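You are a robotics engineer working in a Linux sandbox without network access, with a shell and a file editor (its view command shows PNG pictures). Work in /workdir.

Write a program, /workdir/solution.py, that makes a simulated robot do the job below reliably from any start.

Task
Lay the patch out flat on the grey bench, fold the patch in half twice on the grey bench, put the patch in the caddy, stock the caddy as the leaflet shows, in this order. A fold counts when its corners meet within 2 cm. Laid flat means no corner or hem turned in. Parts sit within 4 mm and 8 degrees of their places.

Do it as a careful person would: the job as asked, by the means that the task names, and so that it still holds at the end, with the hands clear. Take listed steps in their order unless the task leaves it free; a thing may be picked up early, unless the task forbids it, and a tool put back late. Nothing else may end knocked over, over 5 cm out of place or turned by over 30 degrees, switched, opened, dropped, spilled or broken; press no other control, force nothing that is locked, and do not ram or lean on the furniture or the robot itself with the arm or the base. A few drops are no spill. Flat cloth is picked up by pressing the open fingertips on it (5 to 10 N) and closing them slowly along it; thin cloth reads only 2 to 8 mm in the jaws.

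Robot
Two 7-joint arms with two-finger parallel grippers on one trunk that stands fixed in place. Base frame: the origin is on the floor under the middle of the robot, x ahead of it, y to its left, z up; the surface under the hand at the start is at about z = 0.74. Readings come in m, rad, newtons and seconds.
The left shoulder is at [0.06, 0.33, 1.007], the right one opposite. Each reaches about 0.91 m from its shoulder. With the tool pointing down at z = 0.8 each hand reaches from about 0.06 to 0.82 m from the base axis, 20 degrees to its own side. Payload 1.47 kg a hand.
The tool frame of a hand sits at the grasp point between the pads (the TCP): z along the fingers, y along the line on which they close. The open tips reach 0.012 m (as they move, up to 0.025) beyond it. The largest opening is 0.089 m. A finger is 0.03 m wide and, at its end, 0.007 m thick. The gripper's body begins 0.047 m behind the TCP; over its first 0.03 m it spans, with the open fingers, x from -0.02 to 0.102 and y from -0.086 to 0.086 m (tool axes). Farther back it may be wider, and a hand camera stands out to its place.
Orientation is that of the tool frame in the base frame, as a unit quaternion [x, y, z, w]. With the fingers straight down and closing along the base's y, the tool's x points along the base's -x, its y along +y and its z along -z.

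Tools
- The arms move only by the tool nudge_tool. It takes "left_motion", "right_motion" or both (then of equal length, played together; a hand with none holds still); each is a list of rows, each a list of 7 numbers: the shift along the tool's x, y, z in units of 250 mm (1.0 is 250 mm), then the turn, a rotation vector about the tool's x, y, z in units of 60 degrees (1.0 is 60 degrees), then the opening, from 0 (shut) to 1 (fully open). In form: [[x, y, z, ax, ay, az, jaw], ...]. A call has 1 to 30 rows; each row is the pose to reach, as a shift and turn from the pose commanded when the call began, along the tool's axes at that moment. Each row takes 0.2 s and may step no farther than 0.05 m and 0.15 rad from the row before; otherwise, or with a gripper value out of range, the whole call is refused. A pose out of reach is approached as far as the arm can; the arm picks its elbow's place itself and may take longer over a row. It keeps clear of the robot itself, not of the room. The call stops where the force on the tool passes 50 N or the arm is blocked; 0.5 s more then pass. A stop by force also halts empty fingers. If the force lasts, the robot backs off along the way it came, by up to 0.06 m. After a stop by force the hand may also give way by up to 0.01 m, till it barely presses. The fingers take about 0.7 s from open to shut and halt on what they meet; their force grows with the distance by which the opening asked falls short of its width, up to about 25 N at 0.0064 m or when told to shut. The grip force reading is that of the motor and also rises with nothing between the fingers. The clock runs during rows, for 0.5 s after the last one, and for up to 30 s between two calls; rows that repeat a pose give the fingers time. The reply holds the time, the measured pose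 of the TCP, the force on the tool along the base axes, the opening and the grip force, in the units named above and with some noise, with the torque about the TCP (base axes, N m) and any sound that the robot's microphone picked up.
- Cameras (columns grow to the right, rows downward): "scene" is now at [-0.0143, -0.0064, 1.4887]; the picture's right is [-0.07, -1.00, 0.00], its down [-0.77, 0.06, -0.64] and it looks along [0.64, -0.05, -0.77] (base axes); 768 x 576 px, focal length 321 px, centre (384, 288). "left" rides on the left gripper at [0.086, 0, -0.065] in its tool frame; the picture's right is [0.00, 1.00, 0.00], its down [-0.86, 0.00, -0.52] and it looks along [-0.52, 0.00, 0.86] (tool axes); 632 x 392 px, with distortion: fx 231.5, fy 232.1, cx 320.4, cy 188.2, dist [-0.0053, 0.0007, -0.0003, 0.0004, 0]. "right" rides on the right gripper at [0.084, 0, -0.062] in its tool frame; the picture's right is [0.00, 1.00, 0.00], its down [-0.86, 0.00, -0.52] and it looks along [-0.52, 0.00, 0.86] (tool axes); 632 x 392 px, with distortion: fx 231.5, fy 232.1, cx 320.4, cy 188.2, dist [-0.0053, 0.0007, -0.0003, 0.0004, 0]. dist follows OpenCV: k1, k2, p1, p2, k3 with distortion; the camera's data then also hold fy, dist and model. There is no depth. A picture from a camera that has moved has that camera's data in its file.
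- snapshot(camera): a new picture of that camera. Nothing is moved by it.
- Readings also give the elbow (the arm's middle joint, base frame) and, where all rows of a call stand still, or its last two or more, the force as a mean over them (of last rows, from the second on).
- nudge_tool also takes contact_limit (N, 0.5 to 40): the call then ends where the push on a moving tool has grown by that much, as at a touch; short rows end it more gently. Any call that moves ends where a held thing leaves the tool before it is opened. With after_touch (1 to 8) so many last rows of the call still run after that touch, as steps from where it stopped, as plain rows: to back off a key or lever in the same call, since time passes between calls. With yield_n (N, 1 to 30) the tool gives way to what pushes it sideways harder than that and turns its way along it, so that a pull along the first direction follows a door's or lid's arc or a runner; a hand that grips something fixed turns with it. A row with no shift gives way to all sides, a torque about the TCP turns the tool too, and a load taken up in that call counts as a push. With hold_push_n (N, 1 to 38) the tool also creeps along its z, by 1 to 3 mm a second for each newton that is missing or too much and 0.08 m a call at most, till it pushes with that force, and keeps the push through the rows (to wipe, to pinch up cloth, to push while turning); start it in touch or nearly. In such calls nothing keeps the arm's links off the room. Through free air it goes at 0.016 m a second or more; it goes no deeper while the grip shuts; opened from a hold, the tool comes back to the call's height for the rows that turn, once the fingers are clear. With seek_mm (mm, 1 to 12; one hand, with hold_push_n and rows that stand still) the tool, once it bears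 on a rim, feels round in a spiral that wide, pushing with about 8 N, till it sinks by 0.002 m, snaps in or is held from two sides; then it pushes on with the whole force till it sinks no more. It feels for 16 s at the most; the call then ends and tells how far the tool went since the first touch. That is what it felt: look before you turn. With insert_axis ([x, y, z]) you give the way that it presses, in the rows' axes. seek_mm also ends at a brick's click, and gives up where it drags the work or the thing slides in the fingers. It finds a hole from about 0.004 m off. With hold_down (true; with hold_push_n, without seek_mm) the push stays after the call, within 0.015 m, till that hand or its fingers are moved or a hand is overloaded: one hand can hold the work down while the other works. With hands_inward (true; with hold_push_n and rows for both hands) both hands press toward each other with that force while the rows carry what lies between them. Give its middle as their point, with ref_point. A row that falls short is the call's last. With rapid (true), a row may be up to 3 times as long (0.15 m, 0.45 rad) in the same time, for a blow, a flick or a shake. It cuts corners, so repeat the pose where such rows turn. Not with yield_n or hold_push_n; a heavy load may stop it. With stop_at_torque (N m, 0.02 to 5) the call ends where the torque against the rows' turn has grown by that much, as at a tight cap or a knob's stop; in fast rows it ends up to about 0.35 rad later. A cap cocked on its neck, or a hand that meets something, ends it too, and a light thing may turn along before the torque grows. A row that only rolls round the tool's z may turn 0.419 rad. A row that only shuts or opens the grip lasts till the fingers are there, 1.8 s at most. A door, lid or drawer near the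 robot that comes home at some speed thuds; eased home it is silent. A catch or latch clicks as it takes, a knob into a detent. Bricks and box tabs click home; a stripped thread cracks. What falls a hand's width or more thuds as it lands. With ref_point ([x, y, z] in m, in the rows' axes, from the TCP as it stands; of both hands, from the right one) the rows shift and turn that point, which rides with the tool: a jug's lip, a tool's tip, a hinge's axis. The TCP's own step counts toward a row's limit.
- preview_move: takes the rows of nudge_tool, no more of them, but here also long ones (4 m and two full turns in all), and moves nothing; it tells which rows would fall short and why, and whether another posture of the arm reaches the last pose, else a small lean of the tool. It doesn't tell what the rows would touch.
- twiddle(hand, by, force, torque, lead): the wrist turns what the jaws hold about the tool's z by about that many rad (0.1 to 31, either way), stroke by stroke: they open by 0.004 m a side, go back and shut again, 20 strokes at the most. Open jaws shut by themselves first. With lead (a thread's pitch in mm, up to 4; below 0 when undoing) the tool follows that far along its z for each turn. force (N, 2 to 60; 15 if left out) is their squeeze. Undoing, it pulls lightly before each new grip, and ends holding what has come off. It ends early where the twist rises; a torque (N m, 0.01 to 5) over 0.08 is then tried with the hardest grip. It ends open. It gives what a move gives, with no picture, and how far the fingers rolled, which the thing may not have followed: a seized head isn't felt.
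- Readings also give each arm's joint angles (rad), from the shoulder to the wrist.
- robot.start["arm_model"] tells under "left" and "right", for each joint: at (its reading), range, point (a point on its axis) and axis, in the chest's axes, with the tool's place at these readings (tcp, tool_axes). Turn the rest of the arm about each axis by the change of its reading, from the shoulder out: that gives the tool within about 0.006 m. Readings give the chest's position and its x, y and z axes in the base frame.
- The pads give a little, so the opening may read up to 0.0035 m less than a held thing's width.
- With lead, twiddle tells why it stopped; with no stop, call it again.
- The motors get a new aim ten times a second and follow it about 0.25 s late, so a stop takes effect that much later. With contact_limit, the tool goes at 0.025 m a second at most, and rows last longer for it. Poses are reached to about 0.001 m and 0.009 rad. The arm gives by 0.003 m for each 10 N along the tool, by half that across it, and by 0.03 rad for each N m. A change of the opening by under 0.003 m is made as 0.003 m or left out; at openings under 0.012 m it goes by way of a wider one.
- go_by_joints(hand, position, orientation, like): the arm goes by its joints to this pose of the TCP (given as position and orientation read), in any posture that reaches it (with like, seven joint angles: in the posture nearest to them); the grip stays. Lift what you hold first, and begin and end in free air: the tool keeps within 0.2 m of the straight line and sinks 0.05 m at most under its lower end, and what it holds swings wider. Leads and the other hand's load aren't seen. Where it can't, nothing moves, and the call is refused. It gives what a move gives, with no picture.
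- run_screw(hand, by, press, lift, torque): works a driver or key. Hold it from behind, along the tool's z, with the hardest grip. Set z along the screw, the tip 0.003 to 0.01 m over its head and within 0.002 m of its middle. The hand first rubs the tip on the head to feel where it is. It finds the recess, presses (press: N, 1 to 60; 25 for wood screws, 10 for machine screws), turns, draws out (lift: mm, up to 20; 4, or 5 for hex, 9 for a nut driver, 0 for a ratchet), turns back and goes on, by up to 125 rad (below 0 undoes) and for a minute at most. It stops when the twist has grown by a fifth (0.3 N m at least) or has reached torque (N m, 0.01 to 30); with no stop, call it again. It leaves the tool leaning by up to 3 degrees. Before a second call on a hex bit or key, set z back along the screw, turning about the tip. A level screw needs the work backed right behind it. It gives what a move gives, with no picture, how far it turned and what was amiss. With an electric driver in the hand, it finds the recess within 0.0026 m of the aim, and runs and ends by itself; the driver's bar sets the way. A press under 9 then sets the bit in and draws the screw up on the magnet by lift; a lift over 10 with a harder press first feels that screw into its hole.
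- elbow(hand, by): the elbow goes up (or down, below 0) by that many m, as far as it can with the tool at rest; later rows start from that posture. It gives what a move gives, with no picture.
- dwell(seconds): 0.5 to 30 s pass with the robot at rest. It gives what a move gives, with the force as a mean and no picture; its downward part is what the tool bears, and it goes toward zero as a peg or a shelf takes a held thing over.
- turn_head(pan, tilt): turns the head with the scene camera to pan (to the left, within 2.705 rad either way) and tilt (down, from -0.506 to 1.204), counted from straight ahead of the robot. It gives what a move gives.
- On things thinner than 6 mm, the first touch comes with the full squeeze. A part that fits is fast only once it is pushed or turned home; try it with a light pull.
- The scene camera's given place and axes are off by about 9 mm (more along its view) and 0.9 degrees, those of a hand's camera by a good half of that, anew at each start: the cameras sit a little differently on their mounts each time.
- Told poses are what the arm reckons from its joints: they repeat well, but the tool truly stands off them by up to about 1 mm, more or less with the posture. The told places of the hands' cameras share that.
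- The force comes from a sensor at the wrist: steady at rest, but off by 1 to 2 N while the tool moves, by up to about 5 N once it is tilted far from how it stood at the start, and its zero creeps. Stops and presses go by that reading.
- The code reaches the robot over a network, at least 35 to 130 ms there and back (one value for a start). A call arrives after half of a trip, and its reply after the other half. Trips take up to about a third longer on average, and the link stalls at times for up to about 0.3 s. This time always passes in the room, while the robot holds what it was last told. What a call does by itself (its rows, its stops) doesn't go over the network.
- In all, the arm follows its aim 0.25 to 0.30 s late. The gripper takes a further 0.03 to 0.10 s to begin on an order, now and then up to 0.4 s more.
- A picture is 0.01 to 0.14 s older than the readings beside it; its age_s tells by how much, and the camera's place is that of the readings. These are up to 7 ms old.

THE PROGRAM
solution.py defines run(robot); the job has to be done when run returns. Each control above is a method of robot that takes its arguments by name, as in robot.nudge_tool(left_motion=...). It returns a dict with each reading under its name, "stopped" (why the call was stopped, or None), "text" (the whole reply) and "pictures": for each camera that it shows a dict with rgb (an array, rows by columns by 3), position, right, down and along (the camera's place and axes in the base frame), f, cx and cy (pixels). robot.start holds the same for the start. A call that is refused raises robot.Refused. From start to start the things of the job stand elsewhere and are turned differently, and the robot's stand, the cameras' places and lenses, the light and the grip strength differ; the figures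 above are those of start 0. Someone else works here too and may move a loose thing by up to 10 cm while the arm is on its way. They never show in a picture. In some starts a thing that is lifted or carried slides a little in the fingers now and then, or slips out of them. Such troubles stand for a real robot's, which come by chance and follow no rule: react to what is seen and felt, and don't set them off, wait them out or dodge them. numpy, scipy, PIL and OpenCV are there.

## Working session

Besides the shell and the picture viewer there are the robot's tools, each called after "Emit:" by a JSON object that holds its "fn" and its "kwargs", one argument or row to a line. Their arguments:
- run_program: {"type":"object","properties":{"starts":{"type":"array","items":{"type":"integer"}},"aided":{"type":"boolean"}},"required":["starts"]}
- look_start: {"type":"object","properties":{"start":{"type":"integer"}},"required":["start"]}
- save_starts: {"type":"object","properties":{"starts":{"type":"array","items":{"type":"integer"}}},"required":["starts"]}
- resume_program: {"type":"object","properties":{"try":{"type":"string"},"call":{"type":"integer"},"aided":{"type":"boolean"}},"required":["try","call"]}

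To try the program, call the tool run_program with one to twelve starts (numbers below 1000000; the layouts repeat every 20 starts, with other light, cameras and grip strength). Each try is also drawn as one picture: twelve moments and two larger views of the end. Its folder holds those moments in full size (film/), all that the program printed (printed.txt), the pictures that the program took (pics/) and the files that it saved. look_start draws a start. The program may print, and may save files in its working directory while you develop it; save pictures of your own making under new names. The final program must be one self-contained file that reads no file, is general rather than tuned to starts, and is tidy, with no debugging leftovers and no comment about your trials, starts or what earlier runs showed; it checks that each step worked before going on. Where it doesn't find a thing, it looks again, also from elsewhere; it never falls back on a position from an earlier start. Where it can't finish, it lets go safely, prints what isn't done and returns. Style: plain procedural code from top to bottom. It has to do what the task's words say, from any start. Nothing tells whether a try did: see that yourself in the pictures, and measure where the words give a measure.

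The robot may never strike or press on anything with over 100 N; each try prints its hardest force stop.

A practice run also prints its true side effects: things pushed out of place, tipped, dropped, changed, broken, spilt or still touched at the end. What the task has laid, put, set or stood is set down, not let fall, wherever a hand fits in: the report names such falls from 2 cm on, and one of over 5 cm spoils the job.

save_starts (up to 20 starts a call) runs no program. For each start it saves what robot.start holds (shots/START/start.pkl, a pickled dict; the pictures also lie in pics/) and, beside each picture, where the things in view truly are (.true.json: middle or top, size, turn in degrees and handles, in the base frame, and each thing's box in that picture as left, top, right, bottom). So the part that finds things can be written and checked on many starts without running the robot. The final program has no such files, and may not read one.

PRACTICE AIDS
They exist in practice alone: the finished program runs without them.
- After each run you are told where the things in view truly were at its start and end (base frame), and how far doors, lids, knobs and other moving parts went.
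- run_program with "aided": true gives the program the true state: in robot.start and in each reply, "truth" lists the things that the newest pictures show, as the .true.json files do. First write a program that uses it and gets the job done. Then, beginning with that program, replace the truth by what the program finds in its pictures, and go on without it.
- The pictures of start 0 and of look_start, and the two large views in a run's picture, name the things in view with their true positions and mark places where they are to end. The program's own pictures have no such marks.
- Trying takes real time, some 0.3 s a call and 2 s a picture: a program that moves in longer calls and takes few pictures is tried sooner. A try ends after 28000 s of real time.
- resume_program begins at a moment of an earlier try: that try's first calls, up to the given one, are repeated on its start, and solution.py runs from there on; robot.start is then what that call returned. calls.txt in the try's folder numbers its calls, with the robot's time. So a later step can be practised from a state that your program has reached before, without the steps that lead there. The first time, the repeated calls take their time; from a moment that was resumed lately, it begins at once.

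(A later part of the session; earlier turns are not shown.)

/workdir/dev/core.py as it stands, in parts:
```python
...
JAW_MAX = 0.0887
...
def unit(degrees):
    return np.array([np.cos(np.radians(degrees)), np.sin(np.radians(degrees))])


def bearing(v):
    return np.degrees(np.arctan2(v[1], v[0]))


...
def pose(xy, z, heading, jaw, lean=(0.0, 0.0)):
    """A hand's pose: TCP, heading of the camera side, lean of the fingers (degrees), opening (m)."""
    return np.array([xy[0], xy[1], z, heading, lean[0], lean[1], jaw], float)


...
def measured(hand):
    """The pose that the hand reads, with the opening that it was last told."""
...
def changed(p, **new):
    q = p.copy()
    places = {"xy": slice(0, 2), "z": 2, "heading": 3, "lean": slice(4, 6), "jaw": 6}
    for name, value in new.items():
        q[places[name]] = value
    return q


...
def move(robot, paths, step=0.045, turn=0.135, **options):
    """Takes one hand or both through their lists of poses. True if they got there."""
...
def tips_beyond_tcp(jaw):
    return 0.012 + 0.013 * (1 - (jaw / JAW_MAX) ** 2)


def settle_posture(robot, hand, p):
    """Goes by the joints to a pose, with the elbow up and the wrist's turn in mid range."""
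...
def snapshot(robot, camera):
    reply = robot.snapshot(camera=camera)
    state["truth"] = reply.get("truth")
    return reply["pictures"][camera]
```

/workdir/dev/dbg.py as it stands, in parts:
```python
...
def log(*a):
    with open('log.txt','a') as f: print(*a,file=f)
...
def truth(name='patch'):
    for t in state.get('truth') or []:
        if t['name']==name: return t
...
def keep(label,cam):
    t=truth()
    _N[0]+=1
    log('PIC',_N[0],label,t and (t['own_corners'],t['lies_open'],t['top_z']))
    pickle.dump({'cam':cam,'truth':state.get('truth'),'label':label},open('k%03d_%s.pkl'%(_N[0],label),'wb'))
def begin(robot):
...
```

View /tmp/a.png

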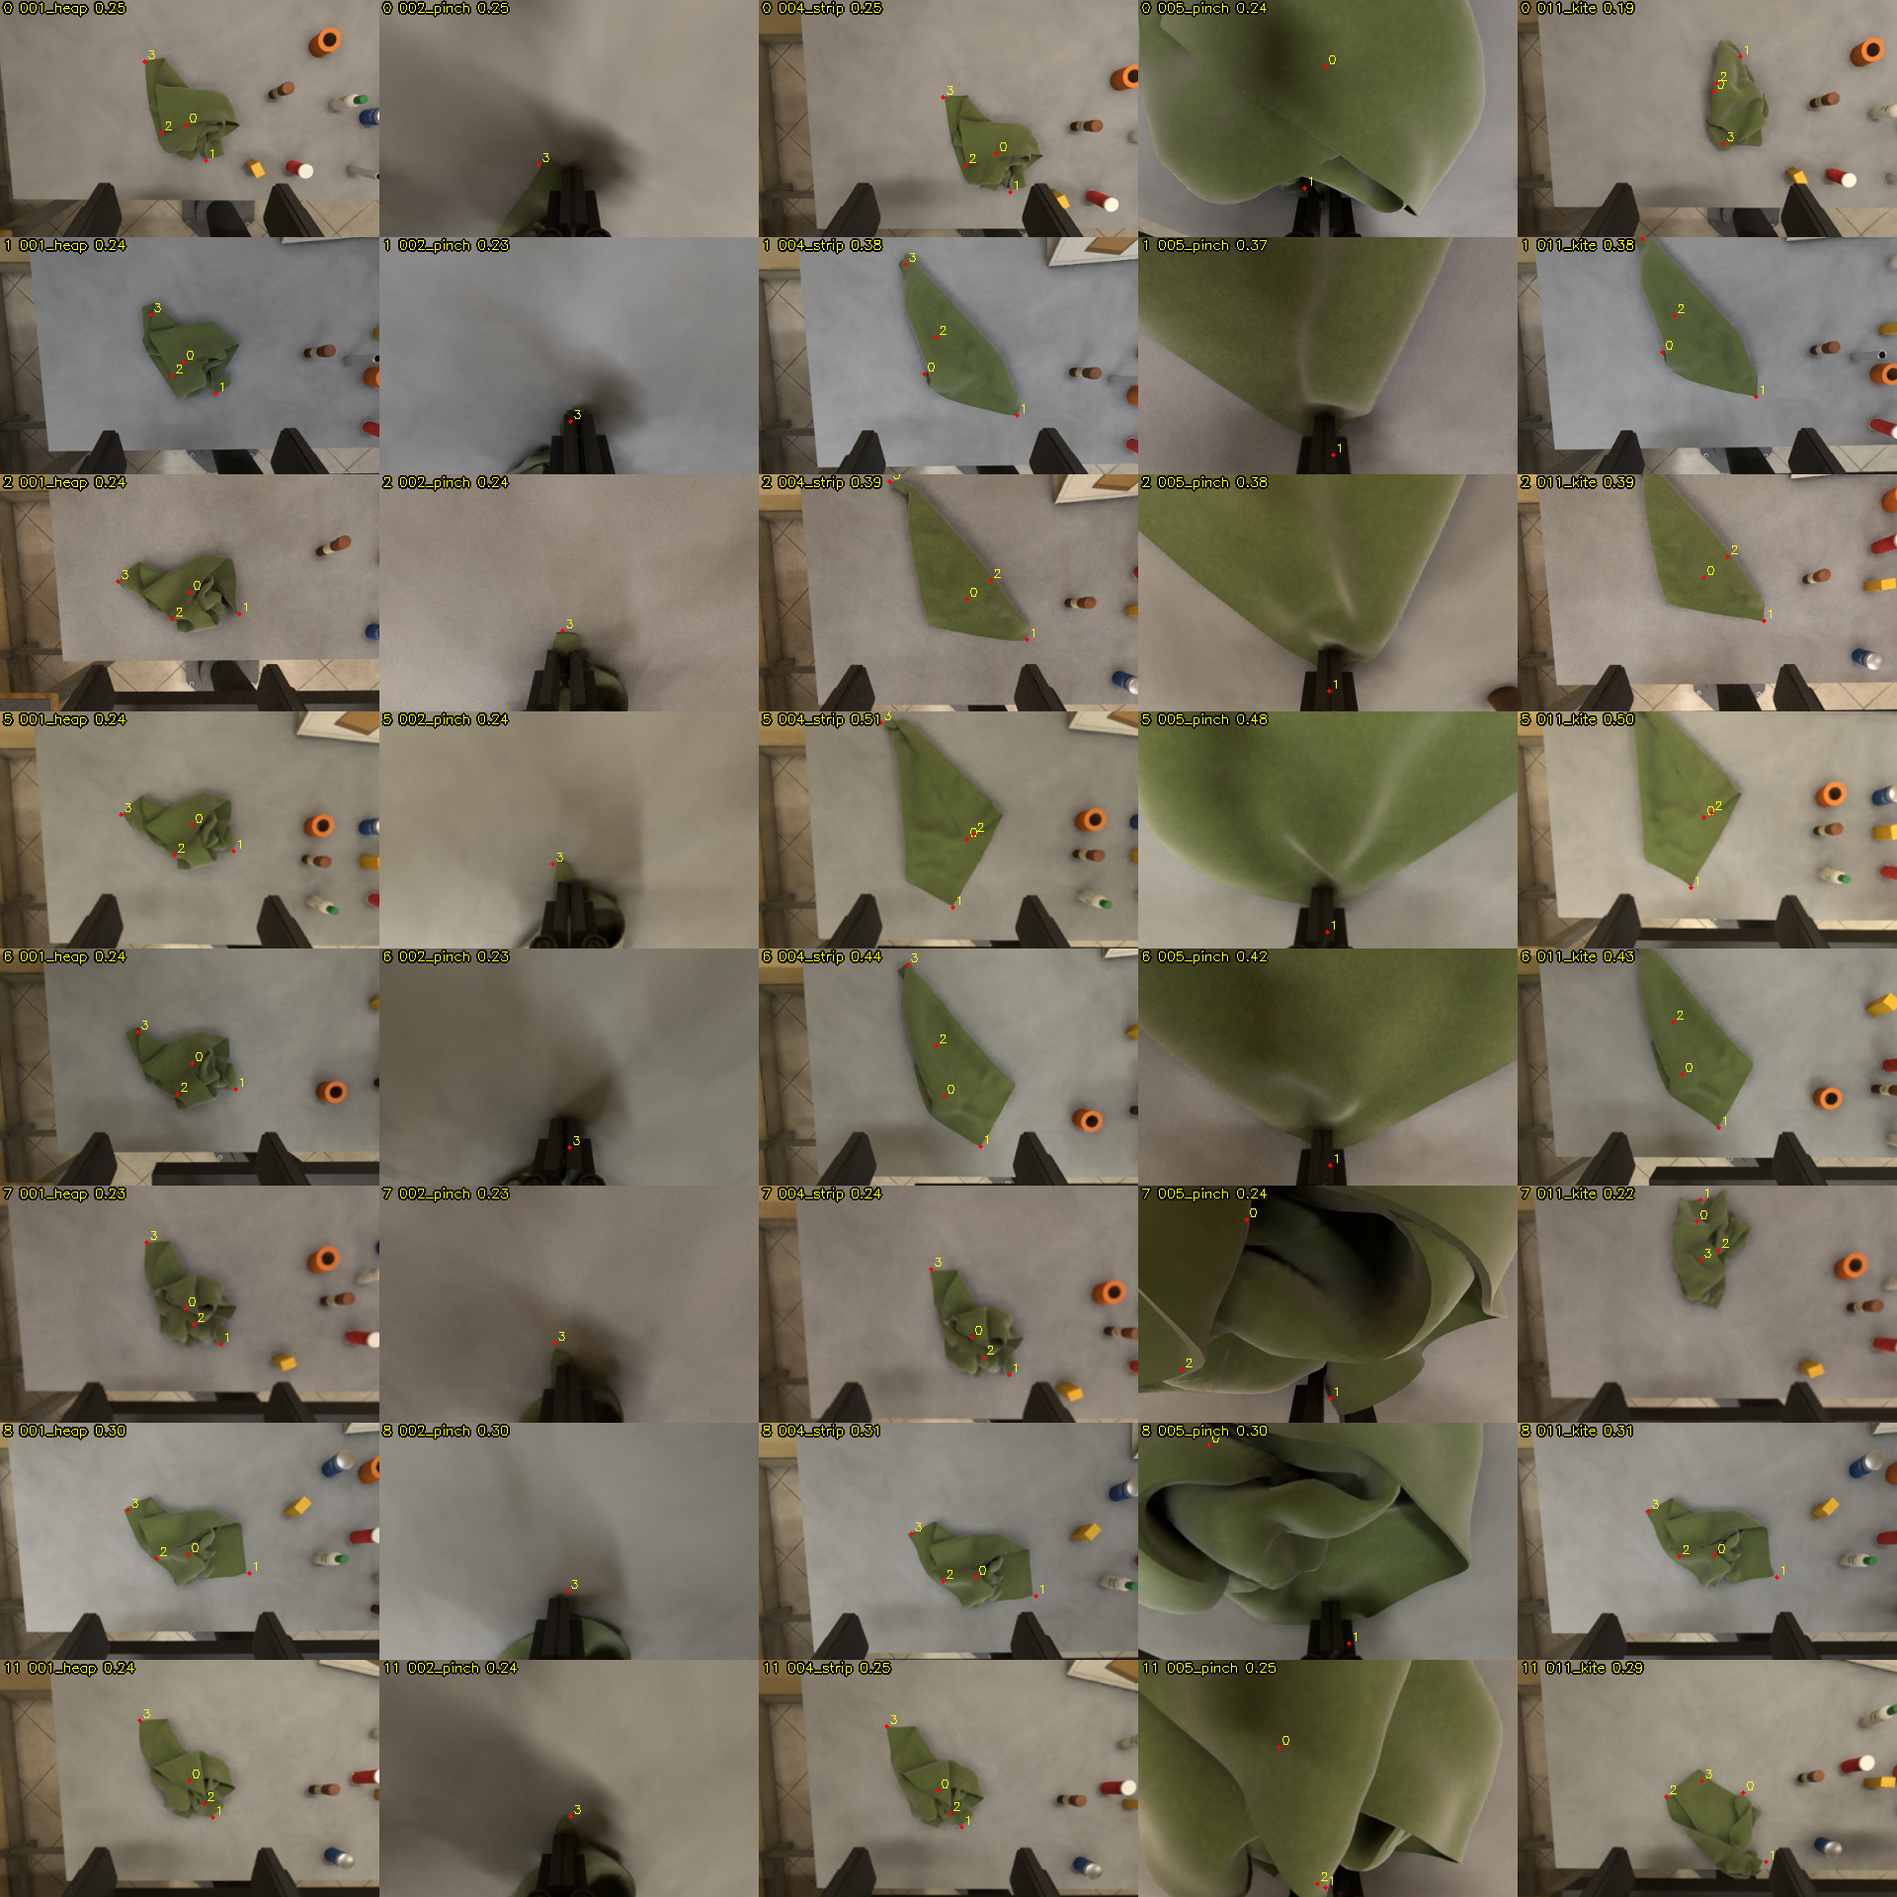

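```bash
cd /workdir; python3 dev/km.py /tmp/a.png 4 0.78 $(for s in 1 2 5 6; do ls runs/005_start$s/k003*; done) $(for s in 0 7 11; do ls runs/005_start$s/k0{07,08,09,10}*; done); grep -h -A1 'hang ' runs/005_start{1,2,5,6}/log.txt | cut -c1-150;  cat runs/005_start5/calls.txt | head -16
```

```text
PIC 3 hang ([[0.298, 0.154, 0.937], [0.319, 0.071, 0.825], [0.36, 0.146, 0.981], [0.343, 0.143, 1.175]], 0.1, 1.218)
  31.7 (  269)  l [0.6987, 0.3132, 0.7743] [42.0, 0.0, -0.0] F[-0.2, -0.2, -0.1] w0.0028 g26.8 q[-0.0, 0.8, 0.1, 1.5, -0.1, 0.9, 0.8]
--
PIC 3 hang ([[0.333, 0.042, 0.945], [0.278, -0.025, 0.811], [0.329, 0.007, 0.918], [0.323, 0.108, 1.179]], 0.14, 1.204)
  35.9 (  287)  l [0.7144, 0.2693, 0.7752] [84.0, 0.0, 0.0] F[0.4, -0.3, 2.3] w0.0024 g27.5 q[-0.2, 0.9, 0.4, 1.3, -0.3, 1.0, 1.7]
--
PIC 3 hang ([[0.249, 0.155, 0.923], [0.266, 0.151, 0.785], [0.297, 0.166, 0.891], [0.285, 0.202, 1.163]], 0.13, 1.194)
  25.8 (  221)  l [0.6882, 0.3806, 0.7753] [76.0, -0.0, -0.0] F[0.1, 0.1, 0.4] w0.0011 g21.9 q[-0.2, 0.8, 0.1, 1.5, -0.1, 0.9, 1.3]
--
PIC 3 hang ([[0.265, 0.296, 0.906], [0.214, 0.209, 0.83], [0.257, 0.288, 0.985], [0.279, 0.284, 1.196]], 0.15, 1.212)
  25.5 (  191)  l [0.6469, 0.4607, 0.7749] [61.0, 0.0, 0.0] F[-0.2, 0.0, -0.5] w0.0033 g27.8 q[-0.2, 0.7, -0.1, 1.7, 0.1, 0.8, 0.8]
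1 3.4 s go_by_joints
2 7.5 s go_by_joints
3 8.8 s nudge_tool
4 8.9 s snapshot
5 12.9 s nudge_tool
6 17.2 s nudge_tool
7 17.3 s snapshot
8 20.9 s nudge_tool
9 20.9 s snapshot
10 25.8 s nudge_tool
11 28.0 s nudge_tool
12 31.4 s nudge_tool
13 31.4 s snapshot
14 33.6 s nudge_tool
15 37.9 s nudge_tool
16 50.7 s nudge_tool
```

View /tmp/a.png

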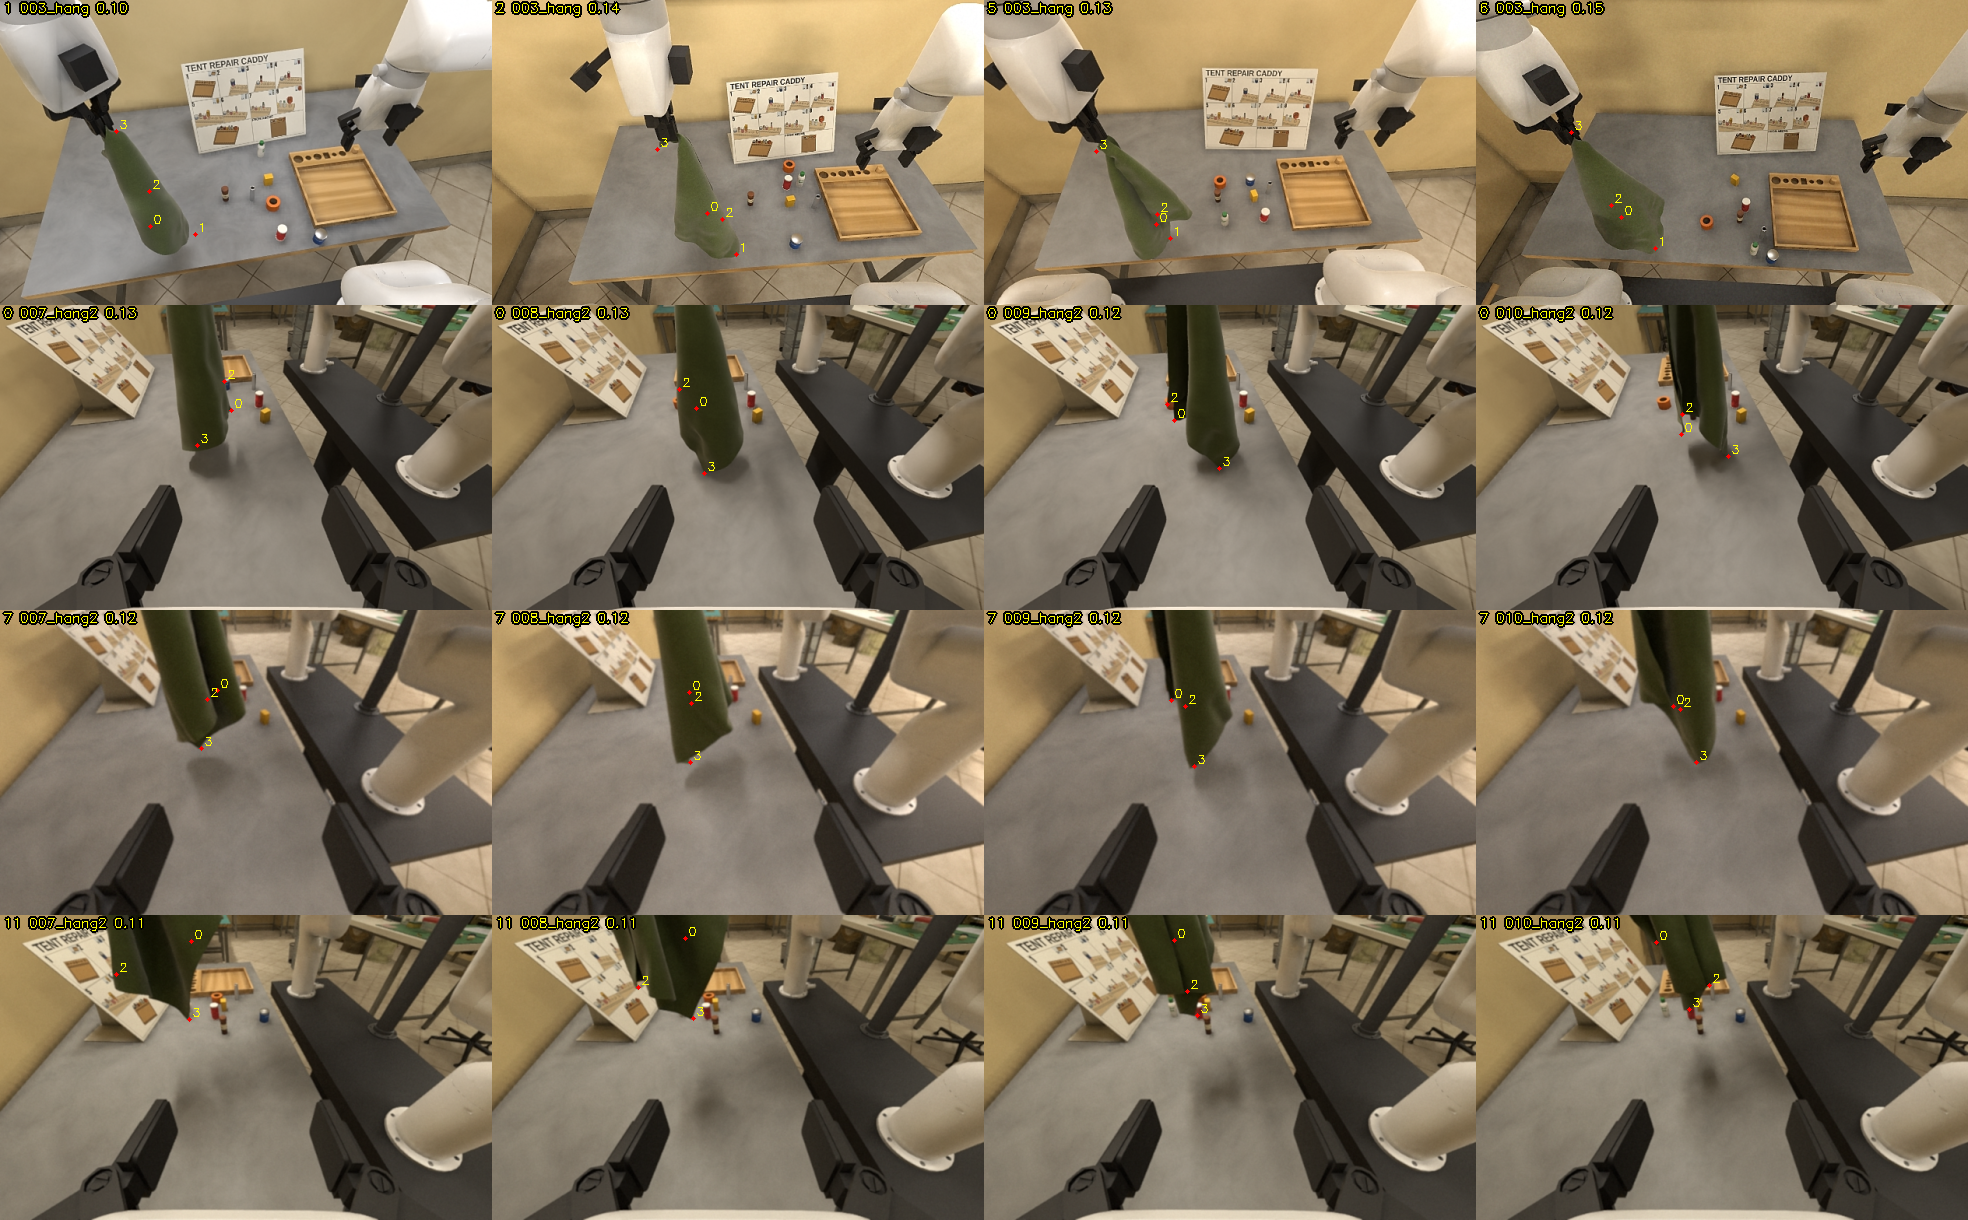

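```bash
cd /workdir; cat > dev/exp2.py <<'EOF'

def tpinch(robot,hand,xy,heading,w,force,n,label):
    p=pose(xy,0.74+tips_beyond_tcp(w)+0.006,heading,w)
    move(robot,{hand:[changed(p,z=0.82),p]})
    keep(label+'_pre',snapshot(robot,hand))
    p=measured(hand)
    path=[changed(p,jaw=w*(1-k/n),heading=p[3]+0.3*(k%2)) for k in range(1,n+1)]+[changed(p,jaw=0)]
    if n==1: path=[changed(p,jaw=0)]
    move(robot,{hand:[p]+path},hold_push_n=force)
    keep(label+'_shut',snapshot(robot,hand))
    p=measured(hand)
    move(robot,{hand:[changed(p,z=0.82)]})
    keep(label+'_up',snapshot(robot,hand))

def run(robot):
    begin(robot)
    for label,off,across,w,force,n in [('A',0.045,True,0.07,7,8),('B',0.04,False,0.06,7,8),('C',0.01,False,0.07,7,8),('D',0.04,False,0.06,7,1)]:
        snapshot(robot,'left')
        k=np.array(truth()['own_corners'])[:,:2]
        u=(k[1]-k[3])/np.linalg.norm(k[1]-k[3])
        heading=bearing(-u)+(0 if across else -90)
        tpinch(robot,'left',k[1]-off*u,heading,w,force,n,label)
        p=measured('left')
        q=changed(p,z=0.769,xy=p[:2]+u*0.005)
        move(robot,{'left':[q,changed(q,jaw=w),changed(q,jaw=w,z=0.82)]})
        keep(label+'_rel',snapshot(robot,'left'))
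EOF
cat dev/core.py dev/dbg.py dev/exp2.py > solution.py
```

```text
(no output)
```

Emit:
{"fn": "resume_program", "kwargs": {
  "try": "005_start5",
  "call": 13,
  "aided": true
}}

```text
start 5: the program ran to its end; ended at 68 s after 36 calls; force stops 0; side effects: none; picture: runs/006_start5/film.png
truly, at the start (base frame, m): patch middle [0.474, 0.249, 0.758], its own corners [[0.485, 0.244, 0.741], [0.433, 0.161, 0.766], [0.427, 0.28, 0.783], [0.509, 0.396, 0.741]], 24% lying open; grey bench top [0.575, -0.05, 0.74], turned -90.0 degrees; caddy top [0.393, -0.38, 0.746], turned -90.0 degrees; eyelet tin middle [0.485, -0.13, 0.76], turned -136.0 degrees; needle case middle [0.415, -0.004, 0.771], turned -67.0 degrees; twine spool middle [0.328, -0.158, 0.768], turned -150.0 degrees; beeswax block middle [0.412, -0.133, 0.761], turned 103.0 degrees; pole splint middle [0.433, -0.189, 0.773], turned -63.0 degrees; seam sealer bottle middle [0.323, -0.024, 0.775], turned 53.0 degrees; patch tape roll middle [0.485, -0.016, 0.755], turned 147.0 degrees; caddy middle [0.425, -0.38, 0.762], turned -90.0 degrees; leaflet middle [0.747, -0.183, 0.873], turned -95.0 degrees
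truly, at the end (base frame, m): patch middle [0.407, 0.304, 0.747], its own corners [[0.349, 0.231, 0.746], [0.272, 0.316, 0.741], [0.364, 0.216, 0.741], [0.561, 0.418, 0.759]], 44% lying open; grey bench top [0.575, -0.05, 0.74], turned -90.0 degrees; caddy top [0.393, -0.38, 0.746], turned -90.0 degrees; eyelet tin middle [0.485, -0.13, 0.76], turned -136.0 degrees; needle case middle [0.415, -0.004, 0.771], turned -67.0 degrees; twine spool middle [0.328, -0.158, 0.768], turned -150.0 degrees; beeswax block middle [0.412, -0.133, 0.761], turned 103.0 degrees; pole splint middle [0.433, -0.189, 0.773], turned -63.0 degrees; seam sealer bottle middle [0.323, -0.024, 0.775], turned 53.0 degrees; patch tape roll middle [0.485, -0.016, 0.755], turned 147.0 degrees; caddy middle [0.425, -0.38, 0.762], turned -90.0 degrees
```

```bash
cd /workdir; d=$(ls -d runs/* | tail -1); echo $d; cut -c1-135 $d/log.txt; python3 dev/km.py /tmp/a.png 4 1.0 crop=90,60,550,360 $d/k*.pkl
```

```text
runs/006_start5
  33.6 (  113)  l [0.3384, 0.2822, 0.7637] [21.0, -0.0, 0.0] F[0.3, -0.1, -0.5] w0.0703 g0.1 q[-0.1, -0.1, 0.3, 2.9, 0.1, 0.4, 0.5]
PIC 1 A_pre ([[0.446, 0.238, 0.747], [0.296, 0.267, 0.741], [0.455, 0.223, 0.742], [0.666, 0.405, 0.76]], 0.51, 0.769)
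  36.3 (  129)  l [0.3403, 0.2822, 0.7665] [20.0, 0.0, -0.0] F[0.4, -0.6, 6.2] w0.0046 g4.2 q[-0.1, -0.1, 0.3, 2.9, 0.1, 0.4, 0.4]
PIC 2 A_shut ([[0.434, 0.247, 0.745], [0.335, 0.279, 0.778], [0.45, 0.223, 0.741], [0.668, 0.4, 0.76]], 0.44, 0.778)
  37.8 (  140)  l [0.3388, 0.2827, 0.8161] [20.0, 0.0, 0.0] F[0.2, 0.0, -0.3] w0.0027 g27.0 q[-0.1, -0.4, 0.3, 2.9, 0.2, 0.6, 0.4]
PIC 3 A_up ([[0.421, 0.252, 0.748], [0.332, 0.28, 0.828], [0.443, 0.224, 0.741], [0.665, 0.395, 0.759]], 0.42, 0.828)
  40.1 (  151)  l [0.3334, 0.2809, 0.8202] [20.0, 0.0, -0.0] F[0.5, 0.3, -0.2] w0.0699 g0.1 q[-0.1, -0.4, 0.3, 2.9, 0.2, 0.6, 0.4]
PIC 4 A_rel ([[0.421, 0.249, 0.744], [0.297, 0.301, 0.769], [0.444, 0.223, 0.742], [0.664, 0.395, 0.759]], 0.47, 0.773)
  43.8 (  160)  l [0.3358, 0.3113, 0.7658] [-75.0, -0.0, 0.0] F[0.2, 0.0, -0.2] w0.0612 g0.1 q[0.2, -0.2, -0.1, 2.9, -0.1, 0.4, -1.2]
PIC 5 B_pre ([[0.421, 0.248, 0.743], [0.301, 0.314, 0.741], [0.444, 0.223, 0.742], [0.663, 0.396, 0.759]], 0.47, 0.77)
  46.4 (  175)  l [0.3377, 0.3106, 0.7664] [-76.0, 0.0, -0.0] F[0.2, 0.4, 6.8] w0.0065 g3.8 q[0.2, -0.2, -0.1, 2.9, -0.1, 0.4, -1.2]
PIC 6 B_shut ([[0.414, 0.238, 0.743], [0.328, 0.318, 0.74], [0.435, 0.217, 0.742], [0.64, 0.409, 0.759]], 0.43, 0.769)
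  48.0 (  187)  l [0.336, 0.3107, 0.8176] [-75.0, 0.0, 0.0] F[0.3, 0.6, 0.1] w0.0042 g27.9 q[0.2, -0.4, -0.1, 2.9, -0.1, 0.6, -1.2]
PIC 7 B_up ([[0.405, 0.243, 0.761], [0.326, 0.321, 0.782], [0.423, 0.219, 0.743], [0.633, 0.405, 0.759]], 0.42, 0.819)
  50.1 (  198)  l [0.331, 0.3098, 0.8205] [-75.0, -0.0, 0.0] F[0.1, 0.0, 0.5] w0.0604 g0.2 q[0.2, -0.4, -0.1, 2.9, -0.1, 0.6, -1.2]
PIC 8 B_rel ([[0.401, 0.241, 0.744], [0.299, 0.312, 0.741], [0.423, 0.219, 0.742], [0.632, 0.405, 0.759]], 0.45, 0.769)
  51.4 (  202)  l [0.3092, 0.3147, 0.7625] [-75.0, 0.0, 0.0] F[0.4, -0.1, 0.2] w0.0703 g0.2 q[0.2, -0.2, -0.1, 3.0, -0.1, 0.4, -1.2]
PIC 9 C_pre ([[0.401, 0.241, 0.744], [0.299, 0.312, 0.741], [0.423, 0.219, 0.742], [0.632, 0.405, 0.759]], 0.45, 0.769)
  54.0 (  218)  l [0.3113, 0.3149, 0.7668] [-74.0, 0.0, 0.0] F[1.9, -0.2, 6.6] w0.0042 g28.2 q[0.2, -0.3, -0.1, 3.0, -0.1, 0.4, -1.2]
PIC 10 C_shut ([[0.382, 0.235, 0.743], [0.311, 0.312, 0.741], [0.4, 0.215, 0.741], [0.602, 0.414, 0.76]], 0.43, 0.773)
  55.1 (  225)  l [0.3088, 0.3151, 0.8171] [-74.0, -0.0, 0.0] F[-0.2, 0.3, 0.1] w0.0042 g27.7 q[0.2, -0.5, -0.1, 3.0, -0.1, 0.7, -1.2]
PIC 11 C_up ([[0.382, 0.237, 0.758], [0.308, 0.312, 0.791], [0.398, 0.216, 0.743], [0.599, 0.414, 0.76]], 0.42, 0.823)
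  57.3 (  237)  l [0.3044, 0.3135, 0.8201] [-74.0, -0.0, 0.0] F[0.3, 0.2, 0.3] w0.0703 g0.0 q[0.2, -0.5, -0.1, 3.0, -0.1, 0.7, -1.2]
PIC 12 C_rel ([[0.379, 0.236, 0.744], [0.287, 0.308, 0.741], [0.398, 0.216, 0.742], [0.599, 0.414, 0.76]], 0.45, 0.772)
  58.6 (  243)  l [0.3248, 0.3217, 0.7652] [-71.0, -0.0, -0.0] F[0.2, 0.0, 1.5] w0.0604 g0.4 q[0.2, -0.2, -0.2, 3.0, -0.1, 0.4, -1.2]
PIC 13 D_pre ([[0.379, 0.236, 0.744], [0.292, 0.3, 0.74], [0.397, 0.216, 0.741], [0.599, 0.414, 0.76]], 0.45, 0.767)
  64.4 (  279)  l [0.3258, 0.3209, 0.7678] [-71.0, 0.0, -0.0] F[-0.2, 0.5, 5.8] w0.0046 g4.9 q[0.2, -0.2, -0.2, 3.0, -0.1, 0.4, -1.2]
PIC 14 D_shut ([[0.367, 0.231, 0.754], [0.317, 0.309, 0.74], [0.383, 0.212, 0.744], [0.568, 0.425, 0.76]], 0.4, 0.77)
  65.4 (  287)  l [0.3239, 0.321, 0.8173] [-71.0, 0.0, -0.0] F[-0.1, 0.2, 0.0] w0.0046 g4.6 q[0.2, -0.4, -0.1, 3.0, -0.1, 0.6, -1.1]
PIC 15 D_up ([[0.361, 0.23, 0.776], [0.319, 0.318, 0.763], [0.366, 0.215, 0.755], [0.562, 0.418, 0.759]], 0.38, 0.82)
  67.5 (  299)  l [0.32, 0.3191, 0.8205] [-71.0, 0.0, -0.0] F[0.4, 0.1, 0.2] w0.06 g0.0 q[0.2, -0.5, -0.1, 3.0, -0.1, 0.7, -1.1]
PIC 16 D_rel ([[0.349, 0.231, 0.746], [0.272, 0.316, 0.741], [0.364, 0.216, 0.741], [0.561, 0.418, 0.759]], 0.44, 0.769)
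```

View /tmp/a.png

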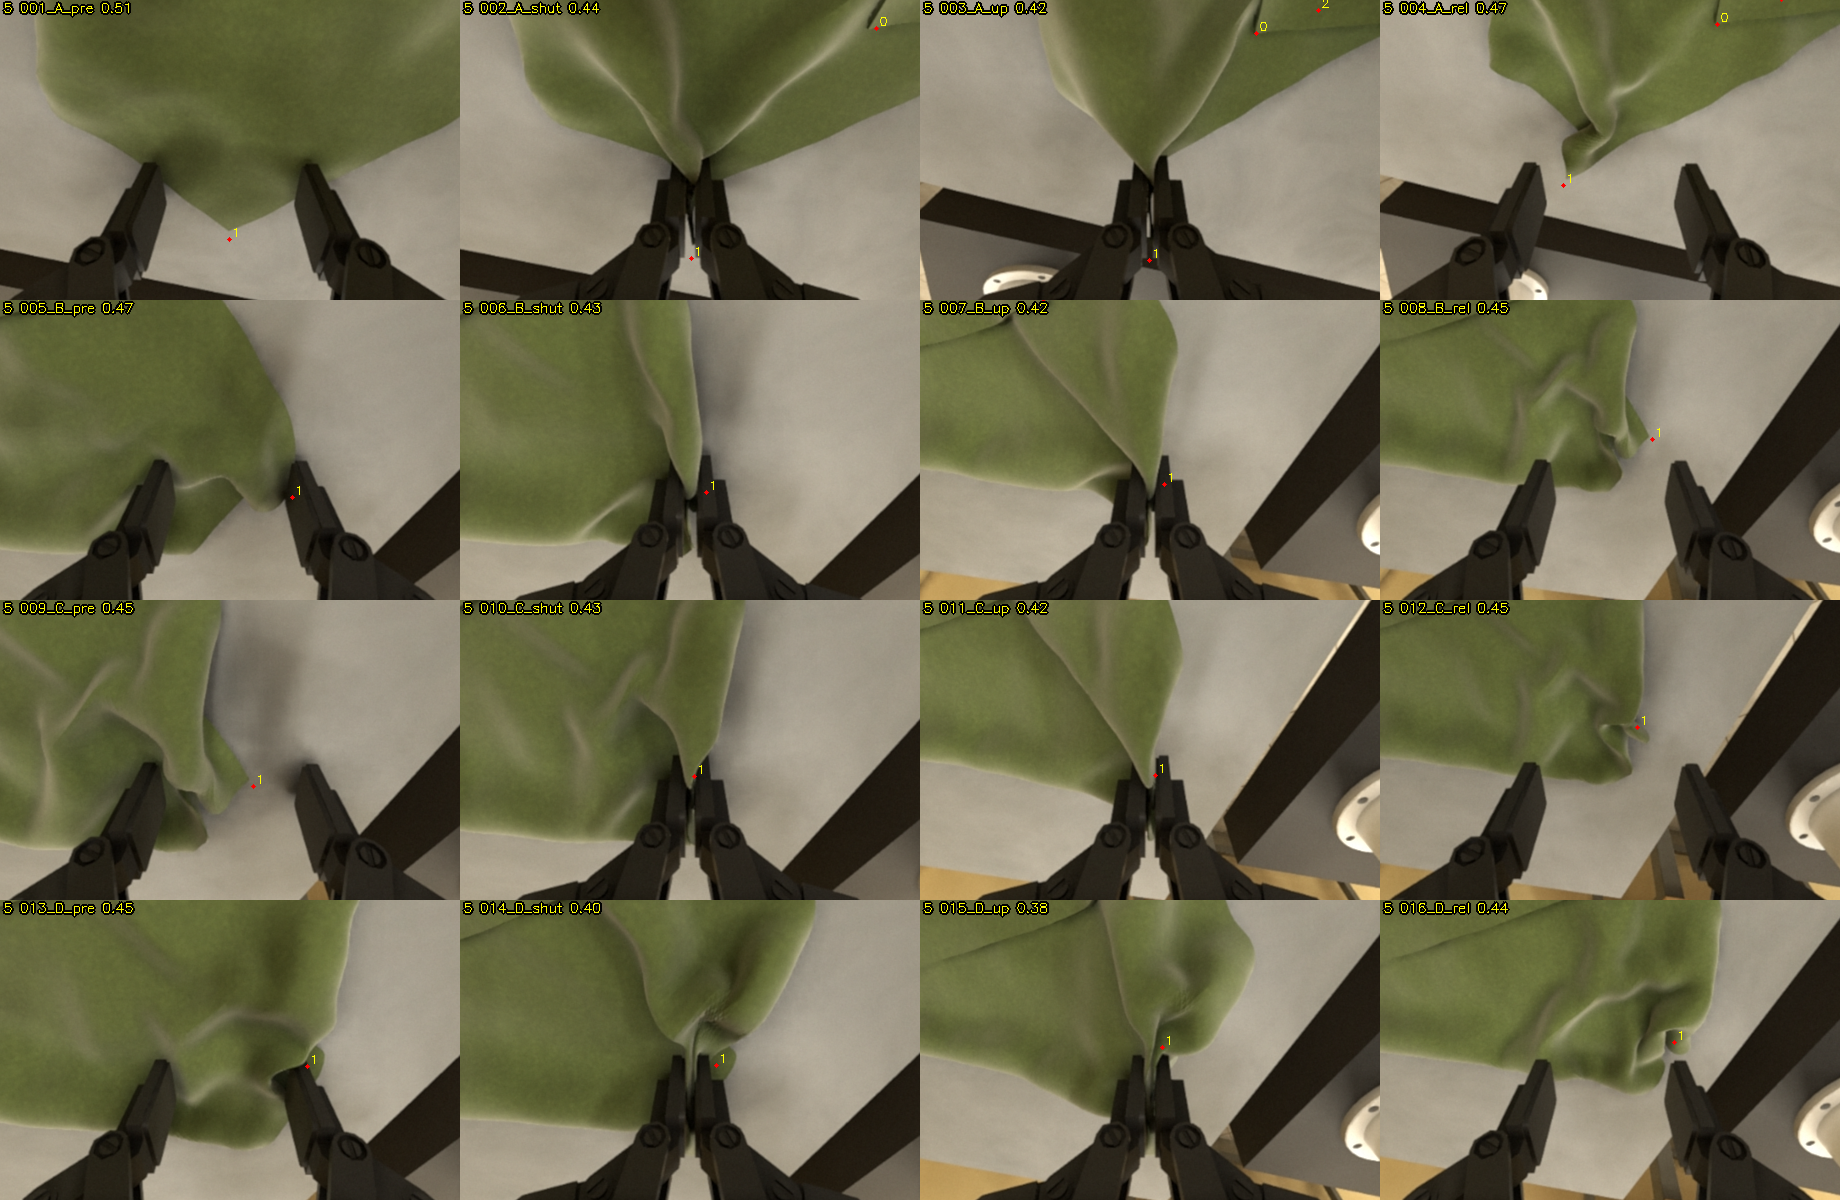

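```bash
cd /workdir
cat > dev/exp3.py <<'EOF'

def run(robot):
    begin(robot)
    b=truth('grey bench')['top']; x0=b[0]-0.355; cy=b[1]
    settle_posture(robot,'right',pose([0.30,-0.50],1.08,-30,JAW_MAX))
    settle_posture(robot,'left',pose([0.40,0.20],1.08,0,JAW_MAX))
    for xy,z,heading,lean in [((0.40,0.15),1.08,0,25),((0.45,0.10),1.04,-80,20),((0.42,0.15),1.05,-150,15),((0.42,0.05),1.0,-60,0),((0.40,0.10),1.05,70,20),((0.45,0.15),1.0,0,40)]:
        move(robot,{'left':[pose(xy,z,heading,JAW_MAX,lean*unit(heading))]})
        keep('calL',snapshot(robot,'left'))
    move(robot,{'left':[pose((0.35,0.5),1.08,20,JAW_MAX)]})
    keep('scene',snapshot(robot,'scene'))
    for xy,z,heading,lean in [((0.40,-0.30),1.08,0,25),((0.45,-0.25),1.04,80,20),((0.42,-0.25),1.05,160,15),((0.45,-0.15),1.0,60,0),((0.42,-0.25),1.05,-70,20),((0.45,-0.25),1.0,0,40)]:
        move(robot,{'right':[pose(xy,z,heading,JAW_MAX,lean*unit(heading))]})
        keep('calR',snapshot(robot,'right'))
    sx=b[0]-0.15+0.118; sy=cy-0.33
    for xy,z,heading,lean in [((sx-0.06,sy),0.87,0,20),((sx-0.06,sy),0.93,0,20),((sx-0.05,sy+0.05),0.83,0,0),((sx-0.05,sy-0.05),0.83,0,0),((sx,sy-0.03),0.86,90,10),((sx-0.02,sy+0.03),0.86,-90,10)]:
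        move(robot,{'right':[pose(xy,z,heading,JAW_MAX,lean*unit(heading))]})
        keep('rack',snapshot(robot,'right'))
    for xy,z,heading,lean in [((x0+0.15,cy-0.06),0.95,0,20),((x0+0.15,cy-0.1),0.9,90,20)]:
        move(robot,{'right':[pose(xy,z,heading,JAW_MAX,lean*unit(heading))]})
        keep('parts',snapshot(robot,'right'))
EOF
cat dev/core.py dev/dbg.py dev/exp3.py > solution.py
```

```text
(no output)
```

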